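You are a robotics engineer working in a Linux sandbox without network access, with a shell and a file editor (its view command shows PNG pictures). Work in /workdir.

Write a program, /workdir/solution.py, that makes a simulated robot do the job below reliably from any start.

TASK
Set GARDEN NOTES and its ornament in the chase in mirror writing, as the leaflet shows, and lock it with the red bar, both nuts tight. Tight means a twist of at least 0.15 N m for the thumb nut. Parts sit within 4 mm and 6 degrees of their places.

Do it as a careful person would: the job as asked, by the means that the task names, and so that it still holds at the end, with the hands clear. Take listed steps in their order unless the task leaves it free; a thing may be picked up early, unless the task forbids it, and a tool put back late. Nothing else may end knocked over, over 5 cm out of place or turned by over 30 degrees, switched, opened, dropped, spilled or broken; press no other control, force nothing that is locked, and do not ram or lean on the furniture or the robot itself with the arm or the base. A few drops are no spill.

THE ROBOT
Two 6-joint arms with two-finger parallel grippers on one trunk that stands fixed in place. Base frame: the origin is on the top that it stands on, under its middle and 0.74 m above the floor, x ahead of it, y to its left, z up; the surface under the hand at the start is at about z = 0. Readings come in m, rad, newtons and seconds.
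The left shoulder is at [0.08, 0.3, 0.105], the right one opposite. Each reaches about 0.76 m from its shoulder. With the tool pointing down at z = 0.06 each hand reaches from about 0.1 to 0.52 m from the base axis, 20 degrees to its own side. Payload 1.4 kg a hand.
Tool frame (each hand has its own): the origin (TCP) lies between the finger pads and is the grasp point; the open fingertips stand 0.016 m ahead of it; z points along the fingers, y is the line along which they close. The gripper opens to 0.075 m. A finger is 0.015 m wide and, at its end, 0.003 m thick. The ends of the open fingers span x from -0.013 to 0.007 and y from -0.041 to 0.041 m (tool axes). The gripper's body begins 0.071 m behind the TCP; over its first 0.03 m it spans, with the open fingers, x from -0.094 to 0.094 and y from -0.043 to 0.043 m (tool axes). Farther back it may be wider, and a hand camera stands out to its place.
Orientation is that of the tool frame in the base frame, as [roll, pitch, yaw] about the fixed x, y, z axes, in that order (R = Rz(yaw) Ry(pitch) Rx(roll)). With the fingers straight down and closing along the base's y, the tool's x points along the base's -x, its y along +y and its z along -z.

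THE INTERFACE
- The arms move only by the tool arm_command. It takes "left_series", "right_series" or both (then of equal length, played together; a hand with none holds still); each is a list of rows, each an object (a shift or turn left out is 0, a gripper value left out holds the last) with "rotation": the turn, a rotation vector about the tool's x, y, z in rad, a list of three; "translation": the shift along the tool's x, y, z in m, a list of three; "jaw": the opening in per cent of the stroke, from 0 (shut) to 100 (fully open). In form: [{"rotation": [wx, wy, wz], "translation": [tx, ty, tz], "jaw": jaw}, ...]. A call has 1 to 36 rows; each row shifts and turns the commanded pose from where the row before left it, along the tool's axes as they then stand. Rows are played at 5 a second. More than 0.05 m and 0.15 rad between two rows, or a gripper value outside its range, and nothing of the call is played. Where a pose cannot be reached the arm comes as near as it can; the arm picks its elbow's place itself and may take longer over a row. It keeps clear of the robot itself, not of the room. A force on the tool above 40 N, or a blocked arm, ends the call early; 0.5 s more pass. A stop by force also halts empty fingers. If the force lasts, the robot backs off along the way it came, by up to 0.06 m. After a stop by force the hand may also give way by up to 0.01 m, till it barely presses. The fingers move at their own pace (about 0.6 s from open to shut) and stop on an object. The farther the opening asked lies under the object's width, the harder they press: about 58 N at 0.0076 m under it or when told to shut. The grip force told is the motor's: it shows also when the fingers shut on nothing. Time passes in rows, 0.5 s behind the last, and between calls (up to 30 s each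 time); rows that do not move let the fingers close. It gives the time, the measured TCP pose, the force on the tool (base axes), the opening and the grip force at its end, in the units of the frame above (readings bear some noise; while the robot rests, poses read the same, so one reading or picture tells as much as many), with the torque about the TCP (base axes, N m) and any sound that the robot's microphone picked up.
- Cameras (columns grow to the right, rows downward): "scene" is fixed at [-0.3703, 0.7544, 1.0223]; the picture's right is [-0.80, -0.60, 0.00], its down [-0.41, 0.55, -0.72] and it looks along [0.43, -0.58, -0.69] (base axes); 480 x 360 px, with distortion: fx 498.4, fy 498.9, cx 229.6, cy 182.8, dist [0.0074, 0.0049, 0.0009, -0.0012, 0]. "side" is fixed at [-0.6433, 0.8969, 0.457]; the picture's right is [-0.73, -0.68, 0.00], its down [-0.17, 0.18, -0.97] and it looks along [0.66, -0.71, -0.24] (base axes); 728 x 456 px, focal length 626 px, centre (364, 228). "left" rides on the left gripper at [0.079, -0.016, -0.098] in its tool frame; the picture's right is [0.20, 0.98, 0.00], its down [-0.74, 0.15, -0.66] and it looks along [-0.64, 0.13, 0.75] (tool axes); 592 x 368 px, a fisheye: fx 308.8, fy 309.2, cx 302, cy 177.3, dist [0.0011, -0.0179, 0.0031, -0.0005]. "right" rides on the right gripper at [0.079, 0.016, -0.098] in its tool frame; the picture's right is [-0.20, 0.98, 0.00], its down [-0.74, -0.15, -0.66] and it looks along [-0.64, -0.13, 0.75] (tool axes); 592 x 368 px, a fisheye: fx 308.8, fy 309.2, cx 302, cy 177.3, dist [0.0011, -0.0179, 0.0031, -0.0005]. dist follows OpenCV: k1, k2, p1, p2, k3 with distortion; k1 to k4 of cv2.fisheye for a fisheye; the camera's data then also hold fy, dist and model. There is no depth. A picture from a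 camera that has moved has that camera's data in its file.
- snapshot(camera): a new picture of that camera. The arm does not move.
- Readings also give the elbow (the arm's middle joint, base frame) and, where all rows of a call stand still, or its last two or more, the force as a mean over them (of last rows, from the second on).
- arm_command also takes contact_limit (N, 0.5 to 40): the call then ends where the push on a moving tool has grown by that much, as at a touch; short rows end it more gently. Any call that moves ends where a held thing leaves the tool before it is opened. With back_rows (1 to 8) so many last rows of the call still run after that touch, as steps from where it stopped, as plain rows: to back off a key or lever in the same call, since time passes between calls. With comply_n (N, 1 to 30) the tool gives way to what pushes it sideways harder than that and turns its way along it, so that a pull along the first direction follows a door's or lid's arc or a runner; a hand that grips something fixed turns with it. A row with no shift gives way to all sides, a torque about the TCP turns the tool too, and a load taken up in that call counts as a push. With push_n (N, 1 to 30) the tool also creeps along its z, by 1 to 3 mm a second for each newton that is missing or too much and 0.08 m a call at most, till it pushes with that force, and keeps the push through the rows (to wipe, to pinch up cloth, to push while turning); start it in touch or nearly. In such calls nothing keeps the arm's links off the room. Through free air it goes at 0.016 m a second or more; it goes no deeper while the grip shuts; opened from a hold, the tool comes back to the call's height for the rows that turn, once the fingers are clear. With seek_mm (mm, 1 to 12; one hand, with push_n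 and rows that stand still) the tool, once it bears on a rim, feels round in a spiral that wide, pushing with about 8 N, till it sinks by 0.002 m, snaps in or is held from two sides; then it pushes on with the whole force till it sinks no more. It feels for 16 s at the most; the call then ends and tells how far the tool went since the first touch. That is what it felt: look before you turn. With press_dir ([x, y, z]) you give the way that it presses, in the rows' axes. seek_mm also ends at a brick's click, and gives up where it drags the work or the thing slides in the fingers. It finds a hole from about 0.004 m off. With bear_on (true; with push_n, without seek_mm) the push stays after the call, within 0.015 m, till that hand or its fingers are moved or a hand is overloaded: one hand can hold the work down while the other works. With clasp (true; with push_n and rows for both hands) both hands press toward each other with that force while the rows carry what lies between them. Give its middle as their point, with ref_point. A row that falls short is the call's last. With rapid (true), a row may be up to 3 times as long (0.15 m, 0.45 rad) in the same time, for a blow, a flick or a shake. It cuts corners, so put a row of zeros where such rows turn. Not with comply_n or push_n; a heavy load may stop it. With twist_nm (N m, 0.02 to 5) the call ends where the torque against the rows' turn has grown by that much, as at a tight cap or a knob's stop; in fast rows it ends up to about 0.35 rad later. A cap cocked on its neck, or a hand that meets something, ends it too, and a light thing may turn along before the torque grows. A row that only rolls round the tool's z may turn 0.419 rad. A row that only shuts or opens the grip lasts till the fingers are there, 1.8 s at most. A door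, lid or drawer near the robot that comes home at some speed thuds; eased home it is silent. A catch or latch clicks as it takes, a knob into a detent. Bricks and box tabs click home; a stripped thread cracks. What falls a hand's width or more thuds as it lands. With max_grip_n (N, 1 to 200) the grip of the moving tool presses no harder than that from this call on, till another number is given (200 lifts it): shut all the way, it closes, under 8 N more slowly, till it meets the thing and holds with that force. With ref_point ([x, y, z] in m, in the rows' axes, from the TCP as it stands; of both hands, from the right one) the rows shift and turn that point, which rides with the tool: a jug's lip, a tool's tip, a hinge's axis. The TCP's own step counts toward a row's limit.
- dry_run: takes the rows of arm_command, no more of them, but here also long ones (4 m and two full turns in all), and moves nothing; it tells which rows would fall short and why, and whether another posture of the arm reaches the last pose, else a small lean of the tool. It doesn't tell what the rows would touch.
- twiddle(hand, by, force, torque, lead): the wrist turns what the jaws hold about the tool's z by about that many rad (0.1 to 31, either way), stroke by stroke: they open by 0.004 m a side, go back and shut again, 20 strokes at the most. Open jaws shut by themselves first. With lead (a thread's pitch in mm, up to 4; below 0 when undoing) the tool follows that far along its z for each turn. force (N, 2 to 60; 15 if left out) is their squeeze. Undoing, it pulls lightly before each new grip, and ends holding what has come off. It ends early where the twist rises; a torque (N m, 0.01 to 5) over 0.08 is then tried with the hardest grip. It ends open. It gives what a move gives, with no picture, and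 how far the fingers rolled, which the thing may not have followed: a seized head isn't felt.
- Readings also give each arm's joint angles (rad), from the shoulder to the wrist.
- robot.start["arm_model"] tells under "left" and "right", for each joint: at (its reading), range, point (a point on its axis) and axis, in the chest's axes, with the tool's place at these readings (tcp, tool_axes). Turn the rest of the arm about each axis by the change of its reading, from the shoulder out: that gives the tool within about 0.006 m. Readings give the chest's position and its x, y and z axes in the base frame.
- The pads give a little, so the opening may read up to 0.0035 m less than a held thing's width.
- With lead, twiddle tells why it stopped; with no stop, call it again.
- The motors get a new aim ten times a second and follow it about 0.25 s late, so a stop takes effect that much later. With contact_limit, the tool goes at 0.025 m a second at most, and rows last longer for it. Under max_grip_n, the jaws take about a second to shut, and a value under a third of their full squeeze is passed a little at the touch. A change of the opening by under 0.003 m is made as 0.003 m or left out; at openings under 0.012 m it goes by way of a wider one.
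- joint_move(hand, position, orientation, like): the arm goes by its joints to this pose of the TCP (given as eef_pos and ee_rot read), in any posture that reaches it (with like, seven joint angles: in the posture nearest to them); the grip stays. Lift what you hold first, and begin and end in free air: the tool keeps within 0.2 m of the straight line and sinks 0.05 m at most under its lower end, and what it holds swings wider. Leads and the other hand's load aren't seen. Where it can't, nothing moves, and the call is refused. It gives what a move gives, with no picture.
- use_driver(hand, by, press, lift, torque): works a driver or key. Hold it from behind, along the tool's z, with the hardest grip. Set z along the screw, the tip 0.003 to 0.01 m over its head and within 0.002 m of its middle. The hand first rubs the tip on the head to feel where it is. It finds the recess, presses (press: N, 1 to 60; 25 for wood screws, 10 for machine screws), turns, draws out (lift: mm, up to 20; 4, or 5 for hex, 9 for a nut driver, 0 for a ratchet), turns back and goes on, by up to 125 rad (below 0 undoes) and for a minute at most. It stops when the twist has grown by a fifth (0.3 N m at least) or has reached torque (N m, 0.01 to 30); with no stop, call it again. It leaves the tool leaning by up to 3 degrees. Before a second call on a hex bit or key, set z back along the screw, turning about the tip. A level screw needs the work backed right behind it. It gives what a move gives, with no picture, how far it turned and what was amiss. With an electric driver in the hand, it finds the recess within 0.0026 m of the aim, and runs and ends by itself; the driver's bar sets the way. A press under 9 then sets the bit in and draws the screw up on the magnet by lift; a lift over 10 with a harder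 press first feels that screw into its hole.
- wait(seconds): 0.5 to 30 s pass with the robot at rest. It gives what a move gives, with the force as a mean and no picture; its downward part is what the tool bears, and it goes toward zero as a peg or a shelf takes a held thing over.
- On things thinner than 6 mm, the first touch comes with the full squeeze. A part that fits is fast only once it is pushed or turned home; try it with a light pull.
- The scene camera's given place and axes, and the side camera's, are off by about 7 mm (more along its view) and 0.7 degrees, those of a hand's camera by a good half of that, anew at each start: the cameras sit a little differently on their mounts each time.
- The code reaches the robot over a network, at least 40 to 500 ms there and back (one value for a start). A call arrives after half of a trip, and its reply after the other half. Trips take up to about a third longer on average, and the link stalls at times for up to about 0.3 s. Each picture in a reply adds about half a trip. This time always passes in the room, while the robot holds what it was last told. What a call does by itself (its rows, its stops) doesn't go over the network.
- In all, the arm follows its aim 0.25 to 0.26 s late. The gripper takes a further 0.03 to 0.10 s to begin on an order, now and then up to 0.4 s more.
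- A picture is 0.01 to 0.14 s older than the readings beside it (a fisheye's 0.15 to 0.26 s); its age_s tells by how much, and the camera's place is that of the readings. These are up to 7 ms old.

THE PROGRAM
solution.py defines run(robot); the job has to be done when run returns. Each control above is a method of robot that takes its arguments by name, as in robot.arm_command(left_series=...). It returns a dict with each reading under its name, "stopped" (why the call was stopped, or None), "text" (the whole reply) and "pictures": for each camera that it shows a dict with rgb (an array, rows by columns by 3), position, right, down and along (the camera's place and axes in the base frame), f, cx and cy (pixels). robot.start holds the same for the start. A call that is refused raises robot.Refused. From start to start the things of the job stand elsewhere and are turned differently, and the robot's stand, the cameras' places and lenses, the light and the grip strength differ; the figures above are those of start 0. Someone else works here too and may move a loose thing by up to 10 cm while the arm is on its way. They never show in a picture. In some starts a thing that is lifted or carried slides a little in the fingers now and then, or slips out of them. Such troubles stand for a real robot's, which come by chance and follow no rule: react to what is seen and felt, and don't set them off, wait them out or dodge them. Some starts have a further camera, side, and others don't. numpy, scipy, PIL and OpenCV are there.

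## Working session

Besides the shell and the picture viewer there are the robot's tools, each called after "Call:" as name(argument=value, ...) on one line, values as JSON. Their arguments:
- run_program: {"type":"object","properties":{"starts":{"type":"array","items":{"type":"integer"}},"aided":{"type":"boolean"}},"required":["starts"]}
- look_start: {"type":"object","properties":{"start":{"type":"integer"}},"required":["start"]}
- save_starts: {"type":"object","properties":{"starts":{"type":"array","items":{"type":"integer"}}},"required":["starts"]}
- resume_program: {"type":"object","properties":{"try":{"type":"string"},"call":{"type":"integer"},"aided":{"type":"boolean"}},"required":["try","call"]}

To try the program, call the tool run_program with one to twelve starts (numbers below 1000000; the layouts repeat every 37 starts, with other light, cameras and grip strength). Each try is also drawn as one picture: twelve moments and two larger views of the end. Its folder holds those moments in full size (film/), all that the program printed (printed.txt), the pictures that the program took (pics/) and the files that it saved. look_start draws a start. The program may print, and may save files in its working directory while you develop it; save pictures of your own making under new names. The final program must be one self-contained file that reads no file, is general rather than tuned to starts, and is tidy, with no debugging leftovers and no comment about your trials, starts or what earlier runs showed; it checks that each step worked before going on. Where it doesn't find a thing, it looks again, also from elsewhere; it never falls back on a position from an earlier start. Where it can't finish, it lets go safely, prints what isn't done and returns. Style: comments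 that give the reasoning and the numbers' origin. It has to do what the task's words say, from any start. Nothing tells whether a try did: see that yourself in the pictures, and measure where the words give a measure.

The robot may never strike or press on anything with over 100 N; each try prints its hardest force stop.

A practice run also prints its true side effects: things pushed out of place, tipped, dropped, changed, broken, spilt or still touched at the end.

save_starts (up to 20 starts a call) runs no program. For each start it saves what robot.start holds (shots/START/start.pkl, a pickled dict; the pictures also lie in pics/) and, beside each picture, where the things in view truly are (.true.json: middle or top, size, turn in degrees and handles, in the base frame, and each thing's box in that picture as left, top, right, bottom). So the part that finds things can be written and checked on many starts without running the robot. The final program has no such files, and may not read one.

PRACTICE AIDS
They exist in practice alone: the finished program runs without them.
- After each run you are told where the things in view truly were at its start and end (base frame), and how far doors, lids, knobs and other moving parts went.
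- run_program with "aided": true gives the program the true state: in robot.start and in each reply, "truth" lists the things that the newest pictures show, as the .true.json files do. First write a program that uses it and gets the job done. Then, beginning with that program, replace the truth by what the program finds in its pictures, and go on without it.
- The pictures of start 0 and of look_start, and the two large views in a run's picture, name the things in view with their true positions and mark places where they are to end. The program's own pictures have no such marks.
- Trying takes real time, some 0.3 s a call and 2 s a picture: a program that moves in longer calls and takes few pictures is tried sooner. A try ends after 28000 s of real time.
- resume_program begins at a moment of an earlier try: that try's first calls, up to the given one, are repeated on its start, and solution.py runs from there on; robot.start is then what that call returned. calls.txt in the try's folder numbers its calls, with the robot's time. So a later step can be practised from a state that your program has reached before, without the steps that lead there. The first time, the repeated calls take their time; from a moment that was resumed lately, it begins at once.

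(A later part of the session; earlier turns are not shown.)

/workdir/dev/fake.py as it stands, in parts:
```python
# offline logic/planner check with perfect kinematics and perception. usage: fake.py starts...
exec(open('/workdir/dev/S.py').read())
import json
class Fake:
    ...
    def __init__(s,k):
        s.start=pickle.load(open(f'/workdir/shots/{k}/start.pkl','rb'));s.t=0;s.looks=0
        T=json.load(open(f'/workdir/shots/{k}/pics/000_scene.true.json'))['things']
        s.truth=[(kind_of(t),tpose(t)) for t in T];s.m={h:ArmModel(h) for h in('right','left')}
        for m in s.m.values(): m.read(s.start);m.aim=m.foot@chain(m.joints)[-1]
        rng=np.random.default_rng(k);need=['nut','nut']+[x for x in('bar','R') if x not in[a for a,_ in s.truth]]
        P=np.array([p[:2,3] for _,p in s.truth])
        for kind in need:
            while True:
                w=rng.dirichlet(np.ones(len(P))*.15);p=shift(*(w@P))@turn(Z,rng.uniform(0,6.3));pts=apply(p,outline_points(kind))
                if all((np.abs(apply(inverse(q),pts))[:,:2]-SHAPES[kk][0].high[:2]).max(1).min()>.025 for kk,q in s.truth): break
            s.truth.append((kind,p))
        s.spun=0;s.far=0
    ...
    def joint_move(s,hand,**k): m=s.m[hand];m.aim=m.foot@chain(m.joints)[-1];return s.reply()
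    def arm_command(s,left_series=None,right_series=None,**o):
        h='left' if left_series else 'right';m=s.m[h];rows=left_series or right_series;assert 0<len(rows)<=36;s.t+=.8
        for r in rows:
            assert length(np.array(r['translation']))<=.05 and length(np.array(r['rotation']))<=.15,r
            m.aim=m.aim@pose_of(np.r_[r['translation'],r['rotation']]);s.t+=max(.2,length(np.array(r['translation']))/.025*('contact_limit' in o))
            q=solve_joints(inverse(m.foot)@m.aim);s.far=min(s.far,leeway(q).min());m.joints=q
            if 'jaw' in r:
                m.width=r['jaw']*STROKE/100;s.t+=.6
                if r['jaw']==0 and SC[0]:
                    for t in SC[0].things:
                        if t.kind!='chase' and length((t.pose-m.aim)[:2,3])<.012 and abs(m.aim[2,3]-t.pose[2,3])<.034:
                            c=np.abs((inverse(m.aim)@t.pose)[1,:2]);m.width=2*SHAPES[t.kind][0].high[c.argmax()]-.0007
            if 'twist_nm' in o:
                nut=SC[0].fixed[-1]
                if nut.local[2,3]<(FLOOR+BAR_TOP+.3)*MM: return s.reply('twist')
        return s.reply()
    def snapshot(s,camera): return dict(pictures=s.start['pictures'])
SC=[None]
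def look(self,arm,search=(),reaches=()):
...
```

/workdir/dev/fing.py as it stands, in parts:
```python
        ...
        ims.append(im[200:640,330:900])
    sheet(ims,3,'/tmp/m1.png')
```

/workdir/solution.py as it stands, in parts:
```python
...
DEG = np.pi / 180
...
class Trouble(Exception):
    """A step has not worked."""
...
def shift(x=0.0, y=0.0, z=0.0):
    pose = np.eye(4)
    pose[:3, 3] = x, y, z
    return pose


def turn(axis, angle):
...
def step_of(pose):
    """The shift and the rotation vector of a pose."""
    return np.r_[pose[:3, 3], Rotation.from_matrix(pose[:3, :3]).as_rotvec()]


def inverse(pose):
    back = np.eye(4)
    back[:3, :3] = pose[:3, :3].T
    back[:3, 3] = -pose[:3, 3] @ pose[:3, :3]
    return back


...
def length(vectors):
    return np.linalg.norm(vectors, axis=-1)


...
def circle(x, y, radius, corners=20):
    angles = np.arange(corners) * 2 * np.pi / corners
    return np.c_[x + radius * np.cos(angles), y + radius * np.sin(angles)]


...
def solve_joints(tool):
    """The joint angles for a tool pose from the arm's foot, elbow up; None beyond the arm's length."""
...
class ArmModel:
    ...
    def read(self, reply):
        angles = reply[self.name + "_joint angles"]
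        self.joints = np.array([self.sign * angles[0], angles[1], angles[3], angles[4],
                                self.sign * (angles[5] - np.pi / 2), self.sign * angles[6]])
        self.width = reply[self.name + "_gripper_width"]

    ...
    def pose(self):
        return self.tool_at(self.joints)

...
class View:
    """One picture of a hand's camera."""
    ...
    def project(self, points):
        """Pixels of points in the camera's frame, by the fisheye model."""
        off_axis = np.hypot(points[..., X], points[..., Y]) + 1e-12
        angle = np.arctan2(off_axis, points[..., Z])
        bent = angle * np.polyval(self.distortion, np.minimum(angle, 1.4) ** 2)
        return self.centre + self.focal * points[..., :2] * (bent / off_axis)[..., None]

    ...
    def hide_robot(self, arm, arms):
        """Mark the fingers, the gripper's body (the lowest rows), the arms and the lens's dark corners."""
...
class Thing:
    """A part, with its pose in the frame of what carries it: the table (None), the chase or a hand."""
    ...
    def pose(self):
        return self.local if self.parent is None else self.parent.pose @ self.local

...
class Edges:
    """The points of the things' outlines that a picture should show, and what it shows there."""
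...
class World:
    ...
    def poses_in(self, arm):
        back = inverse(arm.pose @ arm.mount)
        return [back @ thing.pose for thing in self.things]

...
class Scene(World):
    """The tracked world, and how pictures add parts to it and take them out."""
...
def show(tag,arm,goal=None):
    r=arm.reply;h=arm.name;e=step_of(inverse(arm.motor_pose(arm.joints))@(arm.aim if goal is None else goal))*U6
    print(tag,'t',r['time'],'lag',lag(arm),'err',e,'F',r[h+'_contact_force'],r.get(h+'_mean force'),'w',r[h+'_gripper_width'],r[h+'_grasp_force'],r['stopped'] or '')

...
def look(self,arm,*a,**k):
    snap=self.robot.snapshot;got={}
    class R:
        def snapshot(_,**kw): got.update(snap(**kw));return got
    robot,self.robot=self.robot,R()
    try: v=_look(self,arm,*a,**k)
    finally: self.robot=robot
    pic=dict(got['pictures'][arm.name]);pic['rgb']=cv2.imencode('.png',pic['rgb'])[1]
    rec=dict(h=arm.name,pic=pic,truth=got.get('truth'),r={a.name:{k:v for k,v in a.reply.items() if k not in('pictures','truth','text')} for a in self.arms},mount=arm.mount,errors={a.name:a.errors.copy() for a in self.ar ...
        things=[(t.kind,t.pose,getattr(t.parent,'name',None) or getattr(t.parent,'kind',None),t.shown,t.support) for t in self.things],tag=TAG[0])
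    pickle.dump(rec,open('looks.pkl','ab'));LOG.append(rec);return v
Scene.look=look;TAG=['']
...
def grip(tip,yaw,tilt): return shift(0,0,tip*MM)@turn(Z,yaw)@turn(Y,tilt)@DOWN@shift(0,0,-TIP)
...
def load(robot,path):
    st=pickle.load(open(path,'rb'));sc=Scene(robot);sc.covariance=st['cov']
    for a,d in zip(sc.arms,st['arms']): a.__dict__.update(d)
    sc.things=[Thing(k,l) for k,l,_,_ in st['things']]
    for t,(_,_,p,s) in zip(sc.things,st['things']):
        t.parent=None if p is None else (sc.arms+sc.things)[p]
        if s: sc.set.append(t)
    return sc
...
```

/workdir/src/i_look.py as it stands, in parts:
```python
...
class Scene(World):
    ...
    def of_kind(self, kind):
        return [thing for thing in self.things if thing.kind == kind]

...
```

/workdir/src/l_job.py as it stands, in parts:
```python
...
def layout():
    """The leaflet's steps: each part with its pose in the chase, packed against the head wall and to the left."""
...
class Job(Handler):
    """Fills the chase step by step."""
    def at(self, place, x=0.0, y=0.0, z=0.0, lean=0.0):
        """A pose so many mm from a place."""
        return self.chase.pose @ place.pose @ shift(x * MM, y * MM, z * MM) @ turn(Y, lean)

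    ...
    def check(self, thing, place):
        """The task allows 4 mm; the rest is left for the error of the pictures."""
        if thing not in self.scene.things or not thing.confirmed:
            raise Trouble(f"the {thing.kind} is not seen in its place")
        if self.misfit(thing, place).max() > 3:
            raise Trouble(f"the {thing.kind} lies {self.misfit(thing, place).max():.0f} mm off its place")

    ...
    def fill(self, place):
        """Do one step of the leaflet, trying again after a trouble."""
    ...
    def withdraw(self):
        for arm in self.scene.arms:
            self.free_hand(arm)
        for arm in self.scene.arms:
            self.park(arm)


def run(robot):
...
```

```bash
cd /workdir; (timeout 560 python3 dev/fake.py $(seq 0 2 36) > /tmp/f0.txt 2>&1 & timeout 560 python3 dev/fake.py $(seq 1 2 35) > /tmp/f1.txt 2>&1; wait); cat /tmp/f0.txt /tmp/f1.txt | cut -c1-520 | head -70
```

```text
The forme is set and locked.
0 t1485 looks145 cpu13 lim0.00 survey15 stick:r2/-16=2 N:l0/-16=2 E:r2/-16=1 D:r2/-16=1 R:r2/-8=1 A:l2/-24=7> A:r2/-8=1 G:r0/8=1 stick:l0/-16=3 leaf:r0/0=4> leaf:l0/0=1 S:r2/-8=1 E:l2/0=4> E:l0/-8=1 T:l3/0=5> T:l0/-16=1 O:r2/-24=3 N:r2/-16=3 stick:l0/-8=3 bar:r2/0=3 nut:r0/0=3 (230) nut:r0/0=3 (240)
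The forme is set and locked.
2 t1497 looks149 cpu13 lim0.00 survey15 stick:r2/-16=2 N:l0/-8=1 E:r2/-16=1 D:l2/0=4> D:r2/-16=1 R:r1/8=5> R:r2/-8=1 A:l1/-24=7> A:r2/-8=1 G:r2/0=1 stick:l0/-16=3 leaf:l2/-24=6> leaf:l0/0=1 S:r0/-24=7> S:r2/-8=1 E:l0/-24=3 T:r2/0=0 O:r2/-8=1 N:r2/0=0 stick:l0/-8=3 bar:l0/-8=3 nut:r0/0=3 (230) nut:r0/0=3 (240)
The forme is set and locked.
4 t1473 looks149 cpu12 lim0.00 survey12 stick:l2/0=1 N:r2/-24=2 E:l2/-16=2 D:l0/-24=7> D:l2/0=1 R:r0/0=4> R:l2/0=1 A:l0/-24=6> A:l2/0=0 G:r0/16=5 stick:l2/0=3 leaf:l2/0=1 S:r0/24=3 E:r0/24=2 T:l0/-24=7> T:l2/0=0 O:r2/-32=4 N:l2/8=2 stick:r0/0=6> stick:l2/-8=3 bar:l2/8=3 nut:l0/0=3 (240) nut:r0/0=6> nut:l0/0=3 (240)
The forme is set and locked.
6 t1394 looks140 cpu8 lim0.00 survey11 stick:l0/-24=3 N:l0/-8=1 E:l0/-16=1 D:r2/-16=1 R:r2/-8=2 A:r2/-32=3 G:r2/0=2 stick:r2/0=4 leaf:l3/-24=6> leaf:l0/0=1 S:r1/-24=7> S:r2/-8=1 E:r2/-8=1 T:l0/-8=2 O:r1/-24=7> O:r2/-8=1 N:r2/-24=3 stick:l0/-8=3 bar:r2/0=3 nut:r0/0=3 (230) nut:l0/-8=5 (180)
The forme is set and locked.
8 t1531 looks151 cpu11 lim0.00 survey25 stick:r2/-8=2 N:r2/-8=1 E:r2/0=1 D:r2/0=1 R:r0/8=0 A:r2/8=1 G:r0/8=2 stick:l0/-24=4 leaf:r0/-24=6> leaf:r2/0=0 S:r0/16=2 E:l2/-24=6> E:r2/-8=1 T:l0/-32=3 O:r2/-24=3 N:l0/8=4> N:r2/-8=1 stick:l0/-16=4 bar:l0/-24=4 nut:r0/0=3 (230) nut:r0/0=3 (240)
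The forme is set and locked.
10 t1469 looks146 cpu11 lim0.00 survey11 stick:l0/-8=2 N:r1/-24=7> N:l0/0=1 E:l2/0=4> E:l0/-8=1 D:l2/0=4> D:l0/-8=1 R:l0/-8=1 A:r2/-32=5 G:r0/16=2 stick:r2/-8=3 leaf:l0/0=5 S:r2/-8=2 E:r3/0=4> E:r2/-8=1 T:r2/-8=1 O:r2/-24=3 N:l3/-24=9> N:l0/-16=1 stick:l0/0=3 bar:l0/0=3 nut:r0/-8=5 (230) nut:r0/0=3 (230)
The forme is set and locked.
12 t2366 looks244 cpu14 lim0.00 survey11 stick:r0/0=1 N:r2/32=3 E:r0/0=0 D:l2/-24=3 R:r1/-24=7> R:r0/-8=1 A:l0/0=4> A:l2/0=1 G:r0/-8=6 stick:l2/-8=3 leaf:l0/0=4> leaf:r2/16=1 S:r0/-32=3 E:l2/-16=2 T:l0/0=4> T:r0/-8=1 O:r0/-24=3 N:l2/-24=6 stick:l2/-24=5 bar:r2/24=4 nut:r0/-8=24 (30) nut:l0/-8=15 (50)
The forme is set and locked.
14 t1395 looks138 cpu11 lim0.00 survey16 stick:l0/-24=3 N:l0/-8=1 E:r2/-32=3 D:l0/-24=3 R:r0/16=2 A:l0/-24=2 G:r0/8=3 stick:l0/-8=3 leaf:r2/-16=2 S:r2/-16=1 E:r0/0=4> E:r2/-8=1 T:l0/-8=1 O:r3/-24=7> O:r2/-8=1 N:r2/-8=2 stick:r2/-8=3 bar:r2/0=3 nut:l0/0=3 (240) nut:r0/0=3 (230)
stick: no hand can bring the stick to its place
stick: no hand can bring the stick to its place
stick: no hand can bring the stick to its place
stick: no hand can bring the stick to its place
stick: no hand can bring the stick to its place
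stick: no hand can bring the stick to its place
stick: no hand can bring the stick to its place
stick: no hand can bring the stick to its place
stick: no hand can bring the stick to its place
stick: no hand can bring the stick to its place
Stopped: the stick could not be set.
Not done: stick, bar, nut, nut
16 t838 looks101 cpu8 lim0.00 survey25 stick:r0/0=1 N:r0/24=3 E:r0/8=0 D:r2/8=0 R:r0/16=6 A:r2/-16=4 G:r2/8=1 stick:r2/-8=3 leaf:r0/24=2 S:r2/-32=6 E:r2/0=0 T:r2/0=0 O:r0/8=1 N:r3/-24=6> N:r0/0=0
The forme is set and locked.
18 t2041 looks210 cpu13 lim0.00 survey8 stick:l2/-8=1 N:r0/0=1 E:l2/-16=1 D:l2/-8=2 R:r0/0=1 A:l2/-8=1 G:r0/-8=3 stick:l2/-16=5 leaf:l2/-32=4 S:r0/0=1 E:r2/0=4> E:r0/-8=1 T:l2/-24=3 O:r3/-24=7> O:r0/-16=1 N:l0/16=1 stick:r0/16=19> stick:r0/-8=3 bar:r0/-16=3 nut:r0/-8=19 (40) nut:l0/-16=15 (60)
The forme is set and locked.
20 t1375 looks136 cpu11 lim0.00 survey10 stick:r0/0=1 N:r2/-8=1 E:r2/0=1 D:r0/-16=2 R:r0/8=1 A:l3/-8=5> A:r2/8=0 G:r2/8=0 stick:l2/0=6> stick:r0/8=3 leaf:l0/-24=3 S:r2/24=7> S:r2/8=1 E:r2/0=0 T:l0/-32=5 O:r0/-8=1 N:r2/-24=3 stick:l0/-32=5 bar:r2/0=3 nut:r0/0=3 (230) nut:r0/0=3 (240)
The forme is set and locked.
22 t1320 looks131 cpu10 lim0.00 survey18 stick:r0/0=1 N:r2/-24=3 E:r0/8=0 D:r2/-16=1 R:r2/-24=3 A:r2/0=1 G:r2/8=0 stick:r2/-16=3 leaf:r2/0=1 S:r0/-24=4 E:r2/-32=3 T:r2/0=0 O:r0/-24=3 N:r0/32=6 stick:r2/-32=5 bar:r0/16=3 nut:r0/0=3 (240) nut:r0/0=3 (240)
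The forme is set and locked.
24 t1450 looks140 cpu13 lim0.00 survey9 stick:r2/-8=2 N:r2/-16=1 E:r0/-8=4> E:r2/-8=1 D:r0/-24=7> D:r2/-8=1 R:r2/0=1 A:r2/-32=5 G:r2/8=1 stick:r2/-24=4 leaf:l0/-24=2 S:r1/8=5> S:r2/0=0 E:l0/0=5> E:r2/-8=1 T:l0/-24=3 O:r0/16=1 N:r0/8=0 stick:l0/-16=3 bar:r2/8=2 nut:l0/0=3 (230) nut:r0/0=3 (230)
The forme is set and locked.
26 t1582 looks159 cpu14 lim0.00 survey22 stick:r2/-8=1 N:r2/-8=1 E:r2/0=1 D:r0/-8=4 R:r0/16=1 A:r0/8=1 G:r0/0=2 stick:l0/0=6> stick:r2/-8=3 leaf:l2/-24=6> leaf:r2/0=1 S:r0/8=1 E:l2/-8=4> E:r2/0=0 T:l3/-24=7> T:r2/8=0 O:r3/-24=7> O:r0/8=0 N:r0/8=0 stick:l0/0=6> stick:r2/-8=3 bar:r2/-8=3 nut:r0/0=3 (240) nut:r0/8=6 (240)
The forme is set and locked.
28 t1450 looks142 cpu12 lim0.00 survey21 stick:r2/0=1 N:r2/-24=3 E:r0/16=2 D:l0/-32=3 R:r2/8=2 A:r0/16=3 G:r2/24=4 stick:r2/-24=4 leaf:l1/-24=6> leaf:r2/-8=1 S:r0/-24=6> S:r2/8=0 E:r2/0=3 T:l0/-24=3 O:r2/0=1 N:r0/8=3 stick:l0/-16=4 bar:l0/-16=3 nut:r0/0=3 (240) nut:r0/0=3 (240)
The forme is set and locked.
30 t1434 looks147 cpu13 lim0.00 survey16 stick:l0/-24=3 N:r0/0=0 E:l2/8=3 D:r0/-16=1 R:r0/-8=1 A:l2/-24=7> A:r0/-8=1 G:r0/-16=2 stick:r0/-24=5 leaf:r0/0=0 S:r0/-16=3 E:r1/0=4> E:r0/0=0 T:l0/0=4> T:r0/0=0 O:r0/-16=4 N:r0/-24=2 stick:l0/0=6> stick:r0/-8=3 bar:r0/8=4 nut:r0/0=3 (240) nut:r0/-16=7 (200)
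The forme is set and locked.
32 t1437 looks142 cpu16 lim0.00 survey11 stick:r2/-8=2 N:l0/-16=1 E:l1/8=5> E:l0/-16=1 D:l0/-24=3 R:r2/-8=1 A:l1/0=5> A:r2/0=1 G:r2/0=0 stick:l0/-16=3 leaf:l2/-24=6> leaf:l0/0=1 S:r2/-24=3 E:r0/0=5> E:r2/0=1 T:r2/-32=3 O:r2/-8=1 N:r2/8=1 stick:l0/0=3 bar:r2/0=3 nut:l0/0=3 (230) nut:r0/0=3 (230)
The forme is set and locked.
34 t1316 looks129 cpu9 lim0.00 survey12 stick:r0/0=1 N:r0/8=0 E:r0/0=0 D:l0/-16=1 R:r0/0=4 A:l2/-16=6> A:r0/-8=1 G:r0/-24=3 stick:l0/-24=4 leaf:r0/8=0 S:r0/-24=3 E:l0/-32=4 T:r0/0=1 O:r0/-24=2 N:r0/-16=2 stick:r0/-32=6 bar:r0/8=3 nut:r0/0=3 (240) nut:r0/0=3 (240)
The forme is set and locked.
36 t1548 looks154 cpu12 lim0.00 survey11 stick:r2/-16=2 N:r2/-24=2 E:l2/0=4> E:l0/-16=1 D:l0/16=7> D:l0/-16=1 R:r0/0=4> R:r2/-8=1 A:l2/-24=7> A:r2/-8=1 G:r0/16=4 stick:l0/-8=3 leaf:l1/-24=6> leaf:l0/0=1 S:r0/0=4> S:r2/-8=1 E:r0/-24=6> E:r2/0=1 T:l0/-8=1 O:r2/-24=3 N:r2/-8=2 stick:l0/-8=3 bar:r2/0=3 nut:l0/0=3 (230) nut:l0/-8=5 (230)
The forme is set and locked.
1 t1414 looks136 cpu14 lim0.00 survey15 stick:r2/-24=3 N:l0/-24=3 E:r2/-24=2 D:l2/0=5> D:r2/-24=2 R:r0/24=3 A:l2/-24=7> A:r2/-16=1 G:r0/16=1 stick:l0/-24=4 leaf:r2/-32=4 S:r2/-16=1 E:l0/-16=1 T:l0/-24=2 O:r2/-16=4 N:r2/0=0 stick:l0/-8=3 bar:r2/0=3 nut:l0/0=3 (240) nut:r0/0=3 (240)
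The forme is set and locked.
3 t1450 looks144 cpu12 lim0.00 survey9 stick:r2/-8=1 N:r2/-16=2 E:r2/-8=1 D:l0/-8=1 R:r0/-24=7> R:r2/0=1 A:l0/-16=2 G:r3/-16=6> G:r2/0=0 stick:l0/-8=3 leaf:l0/8=6 S:l0/-8=1 E:l2/-16=4> E:l0/-8=1 T:l1/8=7> T:l0/-8=1 O:r2/8=0 N:l3/-24=7> N:r2/8=1 stick:l0/0=3 bar:r2/0=3 nut:l0/0=3 (230) nut:l0/-8=5 (220)
The forme is set and locked.
5 t1341 looks129 cpu9 lim0.00 survey10 stick:r2/-8=2 N:l2/8=1 E:r2/-8=1 D:l0/-24=4 R:r2/-8=1 A:r2/-32=3 G:r2/-24=3 stick:l0/-16=3 leaf:l2/16=1 S:r2/-8=1 E:l3/-24=7> E:l0/-8=1 T:r2/-8=1 O:r2/0=1 N:r2/0=0 stick:l0/-16=3 bar:l0/0=3 nut:r0/0=3 (230) nut:r0/0=4 (230)
The forme is set and locked.
7 t1397 looks139 cpu13 lim0.00 survey10 stick:r2/-16=2 N:l0/-8=1 E:l0/-16=1 D:l2/0=4> D:r2/-16=1 R:r2/-8=1 A:l3/-8=5> A:r2/-8=1 G:r0/24=3 stick:l0/-16=3 leaf:l0/-8=1 S:r2/-8=1 E:r1/-8=7> E:r2/-8=1 T:r2/-24=3 O:r2/-8=2 N:r2/0=0 stick:l0/-8=3 bar:r2/0=3 nut:r0/0=3 (230) nut:l0/-8=5 (180)
The forme is set and locked.
9 t1321 looks126 cpu7 lim0.00 survey9 stick:l0/-24=3 N:r2/-24=2 E:l0/-16=1 D:l0/-16=2 R:r2/-8=1 A:l0/-32=3 G:r2/0=3 stick:r2/0=3 leaf:l0/0=1 S:r2/-8=1 E:l0/-8=1 T:l0/-16=1 O:r2/0=0 N:l0/-24=3 stick:l0/0=4 bar:r2/0=3 nut:r0/0=3 (230) nut:l0/-8=5 (180)
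The forme is set and locked.
11 t1397 looks139 cpu11 lim0.00 survey12 stick:r2/-16=2 N:l0/-8=1 E:r3/-24=7> E:r2/-16=1 D:l0/-16=2 R:r0/24=3 A:l0/0=5> A:r2/-8=1 G:l0/-32=4 stick:l0/-16=3 leaf:l0/0=1 S:r2/0=2 E:l3/-24=7> E:l0/-8=1 T:l0/-16=1 O:r2/0=0 N:r2/-8=4 stick:l0/-8=4 bar:r2/0=3 nut:r0/0=3 (230) nut:r0/0=3 (230)
The forme is set and locked.
13 t1370 looks133 cpu10 lim0.00 survey14 stick:r2/-8=1 N:l0/-8=1 E:r2/-16=1 D:l0/-24=3 R:r2/-24=3 A:l0/-32=3 G:r2/-24=3 stick:r2/0=3 leaf:r2/-8=1 S:r2/-8=1 E:l0/24=6> E:l0/-8=1 T:r2/-24=3 O:l0/-16=1 N:r2/8=0 stick:l0/-8=3 bar:r2/8=3 nut:r0/0=3 (230) nut:r0/0=3 (230)
The forme is set and locked.
15 t1384 looks139 cpu12 lim0.00 survey17 stick:r2/-8=2 N:r2/-16=1 E:r2/-16=1 D:r2/-8=1 R:r0/8=1 A:r0/8=1 G:r2/-16=5 stick:l2/-8=6> stick:r2/-8=3 leaf:r2/-16=1 S:r3/0=4> S:r2/0=1 E:r2/0=0 T:r0/8=2 O:r2/-32=3 N:r0/8=0 stick:l0/-24=5 bar:r2/8=3 nut:r0/0=3 (230) nut:r0/8=5 (240)
The forme is set and locked.
17 t1505 looks150 cpu15 lim0.00 survey17 stick:r2/-16=2 N:l0/-8=1 E:l0/24=7> E:l0/-16=1 D:r2/-16=1 R:r2/-8=1 A:l1/-8=6> A:r2/-8=1 G:r0/16=3 stick:l0/-16=3 leaf:r0/0=4> leaf:r2/-8=1 S:r2/-24=3 E:r0/-24=7> E:r2/0=1 T:l0/-16=1 O:r2/-16=2 N:r2/0=0 stick:l0/0=4 bar:l0/-8=3 nut:r0/0=3 (230) nut:l0/-8=5 (180)
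```

```bash
cd /workdir; df -h . /tmp | cat; du -sh runs; ls runs/019_start0 runs/018_start0/pics | head -30; tail -5 runs/018_start0/calls.txt | cut -c1-200; grep -A1 -v "^The forme" /tmp/f1.txt | grep -v "^The forme" | cut -c1-40 | tail -12; grep -c locked /tmp/f1.txt
```

```text
Filesystem      Size  Used Avail Use% Mounted on
/dev/vda        252G  2.5G   79G   4% /
/dev/vda        252G  2.5G   79G   4% /
463M	runs
runs/018_start0/pics:
062_right.json
062_right.png
068_right.json
068_right.png
071_right.json
071_right.png
076_right.json
076_right.png
088_right.json
088_right.png
100_right.json
100_right.png
111_right.json
111_right.png
122_right.json
122_right.png
133_right.json
133_right.png
143_right.json
143_right.png
154_right.json
154_right.png
164_right.json
164_right.png
174_right.json
174_right.png
184_right.json
184_right.png
187_right.json
147 354.3 s arm_command
148 355.6 s arm_command
149 355.7 s snapshot
150 357.2 s arm_command
151 357.4 s snapshot
1 t1414 looks136 cpu14 lim0.00 survey15 
3 t1450 looks144 cpu12 lim0.00 survey9 s
5 t1341 looks129 cpu9 lim0.00 survey10 s
7 t1397 looks139 cpu13 lim0.00 survey10 
9 t1321 looks126 cpu7 lim0.00 survey9 st
11 t1397 looks139 cpu11 lim0.00 survey12
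13 t1370 looks133 cpu10 lim0.00 survey14
15 t1384 looks139 cpu12 lim0.00 survey17
17 t1505 looks150 cpu15 lim0.00 survey17
9
```

```bash
cd /workdir; mkdir -p dev/old; mv dev/x[1-7].py dev/xlib.py dev/old/; cat > dev/reg.py <<'EOF'

# ======== dev only ========
import pickle,time,sys,types,io,zlib,traceback
np.set_printoptions(precision=1,suppress=True,linewidth=220)
U6=np.r_[[1e3]*3,[57.3]*3]
_m=types.ModuleType('sol');sys.modules['sol']=_m
for _k,_c in list(globals().items()):
    if isinstance(_c,type) and _c.__module__==Thing.__module__ and _k!='Thing': _c.__module__='sol';setattr(_m,_k,_c)
Thing.__module__='sol';_m.Thing=Thing
class Pk(pickle.Pickler):
    def persistent_id(s,o):
        if type(o).__name__=='Log': return 'robot'
        if isinstance(o,dict) and ('pictures' in o or 'truth' in o): return ('d',{k:v for k,v in o.items() if k not in('pictures','truth')})
        if isinstance(o,View) and not s.views: return 'view'
def dumps(o,views=False): f=io.BytesIO();p=Pk(f);p.views=views;p.dump(o);return zlib.compress(f.getvalue(),1)
def loads(b,robot=None):
    u=pickle.Unpickler(io.BytesIO(zlib.decompress(b)));u.persistent_load=lambda i:robot if i=='robot' else None if i=='view' else i[1];return u.load()
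KIND={'type chase':'chase','spacing stick':'stick','leaf block':'leaf','red clamp bar':'bar'}
def kind_of(t): return KIND.get(t['name']) or ('nut' if 'nut' in t['name'] else t['name'][7].upper())
def tpose(t): return shift(*t['centre'][:2],0)@turn(Z,t['yaw']*DEG)
EOF
cat > dev/xlib.py <<'EOF'
LOGF=open('log.txt','a',buffering=1);JOB=[None];PLACE=[None]
_print=print
def note(*a): _print(*a,file=LOGF)
def print(*a): note('!!',*a);_print('[%d]'%JOB[0].scene.robot.n,*a)
def where():
    f=sys._getframe(2);n=[]
    while f and f.f_code.co_name!='run':
        if f.f_code.co_name not in('play','glide','g','look','snapshot','<listcomp>','fill','xfill','xlook'): n.append(f.f_code.co_name)
        f=f.f_back
    return '.'.join(n[:3][::-1])
class Log:
    def __init__(s,robot,n=0): s._r=robot;s.n=n;s.start=robot.start;s.Refused=robot.Refused;s.pic=None;s.truth=None;s.t=0
    def __getattr__(s,k):
        f=getattr(s._r,k)
        def g(**kw):
            s.n+=1
            try: r=f(**kw)
            except s.Refused as e: note(s.n,where(),k,'REFUSED',e);raise
            if k=='snapshot': s.pic=r['pictures'][kw['camera']];s.truth=r.get('truth');return r
            h=kw.get('hand') or('left' if 'left_series' in kw else 'right');s.t=r['time']
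            arm=[a for a in JOB[0].scene.arms if a.name==h][0];old=arm.joints,arm.width;arm.read(r)
            lag=(solve_joints(inverse(arm.foot)@arm.aim)-arm.joints)*1e3
            rel=''
            if PLACE[0] and JOB[0].scene.of_kind('chase'):
                p=inverse(JOB[0].at(PLACE[0]))@(arm.held.pose if arm.held else arm.pose)
                if length(p[:2,3])<.04: rel=('H' if arm.held else 'T')+str(step_of(p)*U6 if arm.held else p[:3,3]*1e3)
            note(s.n,'%.0f'%r['time'],h[0],where(),'' if k=='arm_command' else k,rel,'lag',lag.round().astype(int),'F',np.round(r[h+'_contact_force']).astype(int),'M%.2f'%r[h+'_moment'][2],'w%.1f'%(arm.width*1e3),('STOP '+r['stopped'][:110]) if r['stopped'] else '')
            if 'push_n' in kw or r['stopped'] or 'short' in r['text']: _print(s.n,r['text'][:1500],file=open('texts.txt','a'))
            arm.joints,arm.width=old
            return r
        return g
_look=Scene.look
def xlook(self,arm,*a,**k):
    before=dumps(self);n0=set(self.things);v=_look(self,arm,*a,**k);R=self.robot
    pic=dict(R.pic);pic['rgb']=cv2.imencode('.png',pic['rgb'])[1]
    pickle.dump(dict(n=R.n,h=arm.name,pic=pic,truth=R.truth,before=before,args=(a,k),tag=where(),after=dumps(self)),open('looks.pkl','ab'))
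    s=' '.join('%s%s:%d/%.2f'%(t.kind,'*' if t is arm.held else '' if t in n0 else '+',t.shown,t.support) for t in self.things if t is arm.held or t not in n0 or t.shown>=12 and(t.support<.6 or t.kind=='chase'))
    held='held'+str(step_of(arm.held.local@arm.grip.pose)*U6) if arm.held else ''
    note(R.n,'LOOK',arm.name[0],where(),len(self.things),s,held,'LOST '+' '.join(t.kind for t in n0 if t not in self.things) if n0-set(self.things) else '')
    return v
Scene.look=xlook
_init=Job.__init__
def xinit(self,robot): JOB[0]=self;_init(self,robot if isinstance(robot,Log) else Log(robot))
Job.__init__=xinit
_fill=Job.fill
def xfill(self,place):
    R=self.scene.robot;i=[np.allclose(p.pose,place.pose) for p in layout()].index(True);PLACE[0]=place
    open('ck%02d.pkl'%i,'wb').write(dumps((self,R.n),True));note('=====',i,place.kind,'call',R.n,'t %.0f'%R.t)
    _fill(self,place);t=self.scene.fixed[-1];note('DONE',i,place.kind,step_of(inverse(self.at(place))@t.pose)*U6,'%d/%.2f'%(t.shown,t.support))
    if i>=LAST: raise Trouble('dev stop')
Job.fill=xfill;LAST=99
_take=Job.take
def take(self,m):
    note('TAKE',m.thing.kind,m.arm.name,m.grip.quarter,round(m.grip.tilt/DEG),'cost %.1f'%m.cost,m.thing.pose[:2,3]*1e3,'' if m.spot is None else 'spot%s'%(m.spot[:2,3]*1e3));_take(self,m)
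Job.take=take
_fm=fit_mount
def fit_mount(arm,views): a=_fm(arm,views);note('mount',arm.name,'%.2f'%a,arm.mount[:3,3]*1e3);return a
def resume(robot,run_dir,i):
    """use as run(): continue from checkpoint i of an earlier try"""
    R=Log(robot);job,R.n=loads(open(f'/workdir/runs/{run_dir}/ck{i:02d}.pkl','rb').read(),R);JOB[0]=job
    try:
        for p in layout()[i:]: job.fill(p)
    except Trouble as t: print('Stopped',t)
    job.withdraw()
EOF
cat > dev/S.py <<'EOF'
import glob,os
os.environ.setdefault('OMP_NUM_THREADS','1');os.environ.setdefault('OPENBLAS_NUM_THREADS','1')
for f in sorted(glob.glob('/workdir/src/*.py'))+['/workdir/dev/reg.py']: exec(compile(open(f).read(),f,'exec'))
def sheet(ims,n,f='/tmp/m1.png'):
    ims=list(ims)
    while len(ims)%n: ims.append(ims[0]*0)
    cv2.imwrite(f,np.vstack([np.hstack(ims[r:r+n]) for r in range(0,len(ims),n)])[:,:,::-1])
def overlay(rgb,view,things,poses,k=2,gam=1):
    im=cv2.resize((255*(rgb/255.)**gam).astype(np.uint8),None,fx=k,fy=k,interpolation=cv2.INTER_CUBIC)
    e=Edges(view,things,poses,2)
    if len(e.pixels):
        for u,a,b in zip(e.pixels,e.offsets,e.steepness): cv2.circle(im,tuple(np.round((u*k+(k-1)/2)*4).astype(int)),3,(0,255,0) if abs(a)<1 and b>.04 else (0,0,255),-1,shift=2)
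    return im
def recs(run,ns=None):
    f=open(f'/workdir/runs/{run}/looks.pkl','rb')
    while True:
        try: r=pickle.load(f)
        except (EOFError,pickle.UnpicklingError): return
        if ns is None or r['n'] in ns: r['pic']['rgb']=cv2.imdecode(r['pic']['rgb'],1);r['run']=run;yield r
class PicRobot:
    def __init__(s,r): s.r=r
    def snapshot(s,camera): return dict(pictures={camera:s.r['pic']})
def state(r,key='after'):
    sc=loads(r[key],PicRobot(r));arm=sc.arms[r['h']=='left'];return sc,arm
def replay(r):
    sc,arm=state(r,'before');sc.look(arm,*r['args'][0],**r['args'][1]);return sc,arm
def view_of(r,sc,arm): v=View(r['pic']);v.hide_robot(arm,sc.arms);v.camera=arm.pose@arm.mount;return v
def draw(r,k=1.5,gam=.8,label=True,st=None,dots=True):
    sc,a=st or state(r);v=view_of(r,sc,a);ps=sc.poses_in(a)
    im=overlay(r['pic']['rgb'],v,sc.things,ps,k,gam) if sc.things and dots else cv2.resize((255*(r['pic']['rgb']/255.)**gam).astype(np.uint8),None,fx=k,fy=k,interpolation=cv2.INTER_CUBIC)
    for t,p in zip(sc.things,ps):
        if label and t.shown: cv2.putText(im,'%s %.2f'%(t.kind,t.support),tuple(int(z) for z in v.project(p[:3,3])*k+[-20,22]),0,.4,(200,0,200),1,cv2.LINE_AA)
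    cv2.putText(im,'%s %d %s'%(r['run'],r['n'],r['tag']),(4,14),0,.45,(255,255,0),1,cv2.LINE_AA)
    return im
EOF
cat > dev/show.py <<'EOF'
# show.py run n1 n2 ... [k=1.3] [raw] [re] -> /tmp/m1.png
exec(open('/workdir/dev/S.py').read())
a=sys.argv[2:];k=float(([x[2:] for x in a if x.startswith('k=')]+[1.3])[0]);ns=[int(x) for x in a if x.isdigit()]
ims=[draw(r,k,dots='raw' not in a,label='raw' not in a,st=replay(r) if 're' in a else None) for r in recs(sys.argv[1],ns)]
sheet(ims,1 if len(ims)==1 else 2 if len(ims)<=4 or k>1 else 3)
EOF
cat > dev/build.sh <<'EOF'
#!/bin/bash
# build.sh -> clean solution.py ; build.sh x [python lines] -> with logging
cd /workdir; cat src/*.py > solution.py
if [ "$1" = x ]; then cat dev/reg.py dev/xlib.py >> solution.py; shift; for l in "$@"; do echo "$l" >> solution.py; done; fi
python3 -m py_compile solution.py && rm -rf __pycache__
EOF
timeout -s INT 40 python3 dev/fake.py 19 2>&1 | tail -12 | cut -c1-200
```

```text
Traceback (most recent call last):
  File "/workdir/dev/fake.py", line 66, in <module>
    OUT=[];R=Fake(k);t=time.time();run(R);print(k,'t%.0f looks%d cpu%.0f lim%.2f'%(R.t,R.looks,time.time()-t,R.far),' '.join(OUT),flush=True)
             ~~~~^^^
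  File "/workdir/dev/fake.py", line 16, in __init__
    if all((np.abs(apply(inverse(q),pts))[:,:2]-SHAPES[kk][0].high[:2]).max(1).min()>.025 for kk,q in s.truth): break
       ~~~^^^^^^^^^^^^^^^^^^^^^^^^^^^^^^^^^^^^^^^^^^^^^^^^^^^^^^^^^^^^^^^^^^^^^^^^^^^^^^^^^^^^^^^^^^^^^^^^^^^^
  File "/workdir/dev/fake.py", line 16, in <genexpr>
    if all((np.abs(apply(inverse(q),pts))[:,:2]-SHAPES[kk][0].high[:2]).max(1).min()>.025 for kk,q in s.truth): break
            ~~~~~~^^^^^^^^^^^^^^^^^^^^^^^
KeyboardInterrupt
```

```bash
cd /workdir; sed -i 's/p=shift(\*(w@P))@/p=shift(*(w@P+rng.normal(0,.03,2)))@/; s/\.max(1)\.min()>\.025/.max(1).min()>.02/' dev/fake.py; dev/build.sh x LAST=2
```

```text
(no output)
```

Call:
run_program(starts=[0,5,30], aided=true)

```text
start 0: the program ran to its end; ended at 374 s after 157 calls; force stops 0; side effects: none; picture: runs/020_start0/film.png
truly, at the start (base frame, m): type chase middle [0.375, -0.03, 0.013], turned -90.0 degrees; spacing stick middle [0.314, 0.156, 0.007], turned 1.0 degrees; letter g block middle [0.253, -0.224, 0.012], turned -4.0 degrees; letter a block middle [0.477, 0.105, 0.012], turned 167.0 degrees; letter r block middle [0.124, -0.184, 0.012], turned 136.0 degrees; letter d block middle [0.185, 0.041, 0.012], turned -117.0 degrees; letter e block middle [0.271, 0.222, 0.012], turned 113.0 degrees; letter n block middle [0.421, -0.417, 0.012], turned -118.0 degrees; spacing stick middle [0.332, 0.347, 0.007], turned 173.0 degrees; letter n block middle [0.118, -0.011, 0.012], turned 47.0 degrees; letter o block middle [0.497, -0.15, 0.012], turned -58.0 degrees; letter t block middle [0.423, 0.239, 0.012], turned -170.0 degrees; letter e block middle [0.397, -0.163, 0.012], turned -150.0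 degrees; letter s block middle [0.123, -0.074, 0.012], turned -45.0 degrees; leaf block middle [0.242, -0.083, 0.012], turned 63.0 degrees; spacing stick middle [0.457, -0.273, 0.007], turned -78.0 degrees
truly, at the end (base frame, m): type chase middle [0.375, -0.03, 0.013], turned -90.0 degrees; spacing stick middle [0.314, 0.156, 0.007], turned 1.0 degrees; letter g block middle [0.253, -0.224, 0.012], turned -4.0 degrees; letter a block middle [0.477, 0.105, 0.012], turned 167.0 degrees; letter r block middle [0.124, -0.184, 0.012], turned 136.0 degrees; letter d block middle [0.185, 0.041, 0.012], turned -117.0 degrees; letter e block middle [0.281, 0.221, 0.012], turned 62.0 degrees; letter n block middle [0.421, -0.417, 0.012], turned -118.0 degrees; spacing stick middle [0.332, 0.347, 0.007], turned 173.0 degrees; letter n block middle [0.412, 0.035, 0.019], turned 90.0 degrees; letter o block middle [0.497, -0.15, 0.012], turned -58.0 degrees; letter t block middle [0.423, 0.239, 0.012], turned -170.0 degrees; letter e block middle [0.412, 0.008, 0.019], turned -90.0 degrees; letter s block middle [0.123, -0.074, 0.012], turned -45.0 degrees; leaf block middle [0.242, -0.083, 0.012], turned 63.0 degrees; spacing stick middle [0.44, -0.031, 0.014], turned 90.0 degrees
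[111] E: the E is not where it was
[124] E: the E has slipped
[156] Stopped: dev stop.
[157] Not done: E, D, R, A, G, stick, leaf, S, E, T, O, N, stick, bar, nut, nut

start 5: the program ran to its end; ended at 382 s after 147 calls; force stops 0; side effects: none; picture: runs/020_start5/film.png
truly, at the start (base frame, m): type chase middle [0.358, -0.045, 0.013], turned -102.0 degrees; spacing stick middle [0.398, 0.149, 0.007], turned -170.0 degrees; letter g block middle [0.487, -0.248, 0.012], turned 169.0 degrees; letter a block middle [0.496, 0.023, 0.012], turned -160.0 degrees; letter r block middle [0.188, -0.112, 0.012], turned -95.0 degrees; letter d block middle [0.35, 0.294, 0.012], turned 56.0 degrees; letter e block middle [0.398, 0.376, 0.012], turned 148.0 degrees; letter n block middle [0.43, -0.247, 0.012], turned -117.0 degrees; spacing stick middle [0.534, 0.304, 0.007], turned -4.0 degrees; letter n block middle [0.245, 0.113, 0.012], turned 45.0 degrees; letter o block middle [0.286, -0.21, 0.012], turned -89.0 degrees; letter t block middle [0.145, 0.118, 0.012], turned -102.0 degrees; letter e block middle [0.364, -0.26, 0.012], turned -96.0 degrees; letter s block middle [0.438, -0.194, 0.012], turned 105.0 degrees; leaf block middle [0.074, 0.106, 0.012], turned 144.0 degrees; spacing stick middle [0.35, -0.347, 0.007], turned 180.0 degrees
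truly, at the end (base frame, m): type chase middle [0.358, -0.045, 0.013], turned -102.0 degrees; spacing stick middle [0.398, 0.149, 0.007], turned -170.0 degrees; letter g block middle [0.487, -0.248, 0.012], turned 169.0 degrees; letter a block middle [0.496, 0.023, 0.012], turned -160.0 degrees; letter r block middle [0.188, -0.112, 0.012], turned -95.0 degrees; letter d block middle [0.35, 0.294, 0.012], turned 56.0 degrees; letter e block middle [0.398, 0.376, 0.012], turned 148.0 degrees; letter n block middle [0.43, -0.247, 0.012], turned -117.0 degrees; spacing stick middle [0.534, 0.304, 0.007], turned -4.0 degrees; letter n block middle [0.408, 0.011, 0.019], turned -102.0 degrees; letter o block middle [0.286, -0.21, 0.012], turned -89.0 degrees; letter t block middle [0.145, 0.118, 0.012], turned -102.0 degrees; letter e block middle [0.402, -0.015, 0.019], turned -102.0 degrees; letter s block middle [0.438, -0.194, 0.012], turned 105.0 degrees; leaf block middle [0.074, 0.106, 0.012], turned 144.0 degrees; spacing stick middle [0.421, -0.059, 0.014], turned -102.0 degrees
[145] Stopped: dev stop.
[147] Not done: E, D, R, A, G, stick, leaf, S, E, T, O, N, stick, bar, nut, nut

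start 30: the program ran to its end; ended at 430 s after 186 calls; force stops 0; side effects: tunnel rack1 was pushed out of place; picture: runs/020_start30/film.png
truly, at the start (base frame, m): type chase middle [0.395, -0.133, 0.013], turned 6.0 degrees; spacing stick middle [0.304, 0.214, 0.007], turned -177.0 degrees; letter g block middle [0.251, -0.245, 0.012], turned 60.0 degrees; letter a block middle [0.46, 0.175, 0.012], turned 154.0 degrees; letter r block middle [0.342, -0.288, 0.012], turned 75.0 degrees; letter d block middle [0.251, 0.107, 0.012], turned 105.0 degrees; letter e block middle [0.365, 0.124, 0.012], turned -173.0 degrees; letter n block middle [0.442, -0.388, 0.012], turned 106.0 degrees; spacing stick middle [0.254, 0.292, 0.007], turned -1.0 degrees; letter n block middle [0.135, 0.081, 0.012], turned -113.0 degrees; letter o block middle [0.205, -0.46, 0.012], turned -44.0 degrees; letter t block middle [0.147, -0.041, 0.012], turned -126.0 degrees; letter e block middle [0.219, -0.312, 0.012], turned -160.0 degrees; letter s block middle [0.322, -0.443, 0.012], turned -2.0 degrees; leaf block middle [0.212, 0.027, 0.012], turned 141.0 degrees; spacing stick middle [0.576, -0.417, 0.007], turned 0.0 degrees
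truly, at the end (base frame, m): type chase middle [0.395, -0.133, 0.013], turned 6.0 degrees; spacing stick middle [0.304, 0.214, 0.007], turned -177.0 degrees; letter g block middle [0.251, -0.245, 0.012], turned 60.0 degrees; letter a block middle [0.46, 0.175, 0.012], turned 154.0 degrees; letter r block middle [0.342, -0.288, 0.012], turned 75.0 degrees; letter d block middle [0.251, 0.107, 0.012], turned 105.0 degrees; letter e block middle [0.355, -0.002, 0.012], turned 152.0 degrees; letter n block middle [0.442, -0.388, 0.012], turned 106.0 degrees; spacing stick middle [0.254, 0.292, 0.007], turned -1.0 degrees; letter n block middle [0.326, -0.103, 0.019], turned -174.0 degrees; letter o block middle [0.205, -0.46, 0.012], turned -44.0 degrees; letter t block middle [0.147, -0.041, 0.012], turned -126.0 degrees; letter e block middle [0.352, -0.1, 0.019], turned 6.0 degrees; letter s block middle [0.322, -0.443, 0.012], turned -2.0 degrees; leaf block middle [0.212, 0.027, 0.012], turned 141.0 degrees; spacing stick middle [0.388, -0.069, 0.014], turned 6.0 degrees
[75] stick: the stick is not where it was
[185] Stopped: dev stop.
[186] Not done: E, D, R, A, G, stick, leaf, S, E, T, O, N, stick, bar, nut, nut
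```

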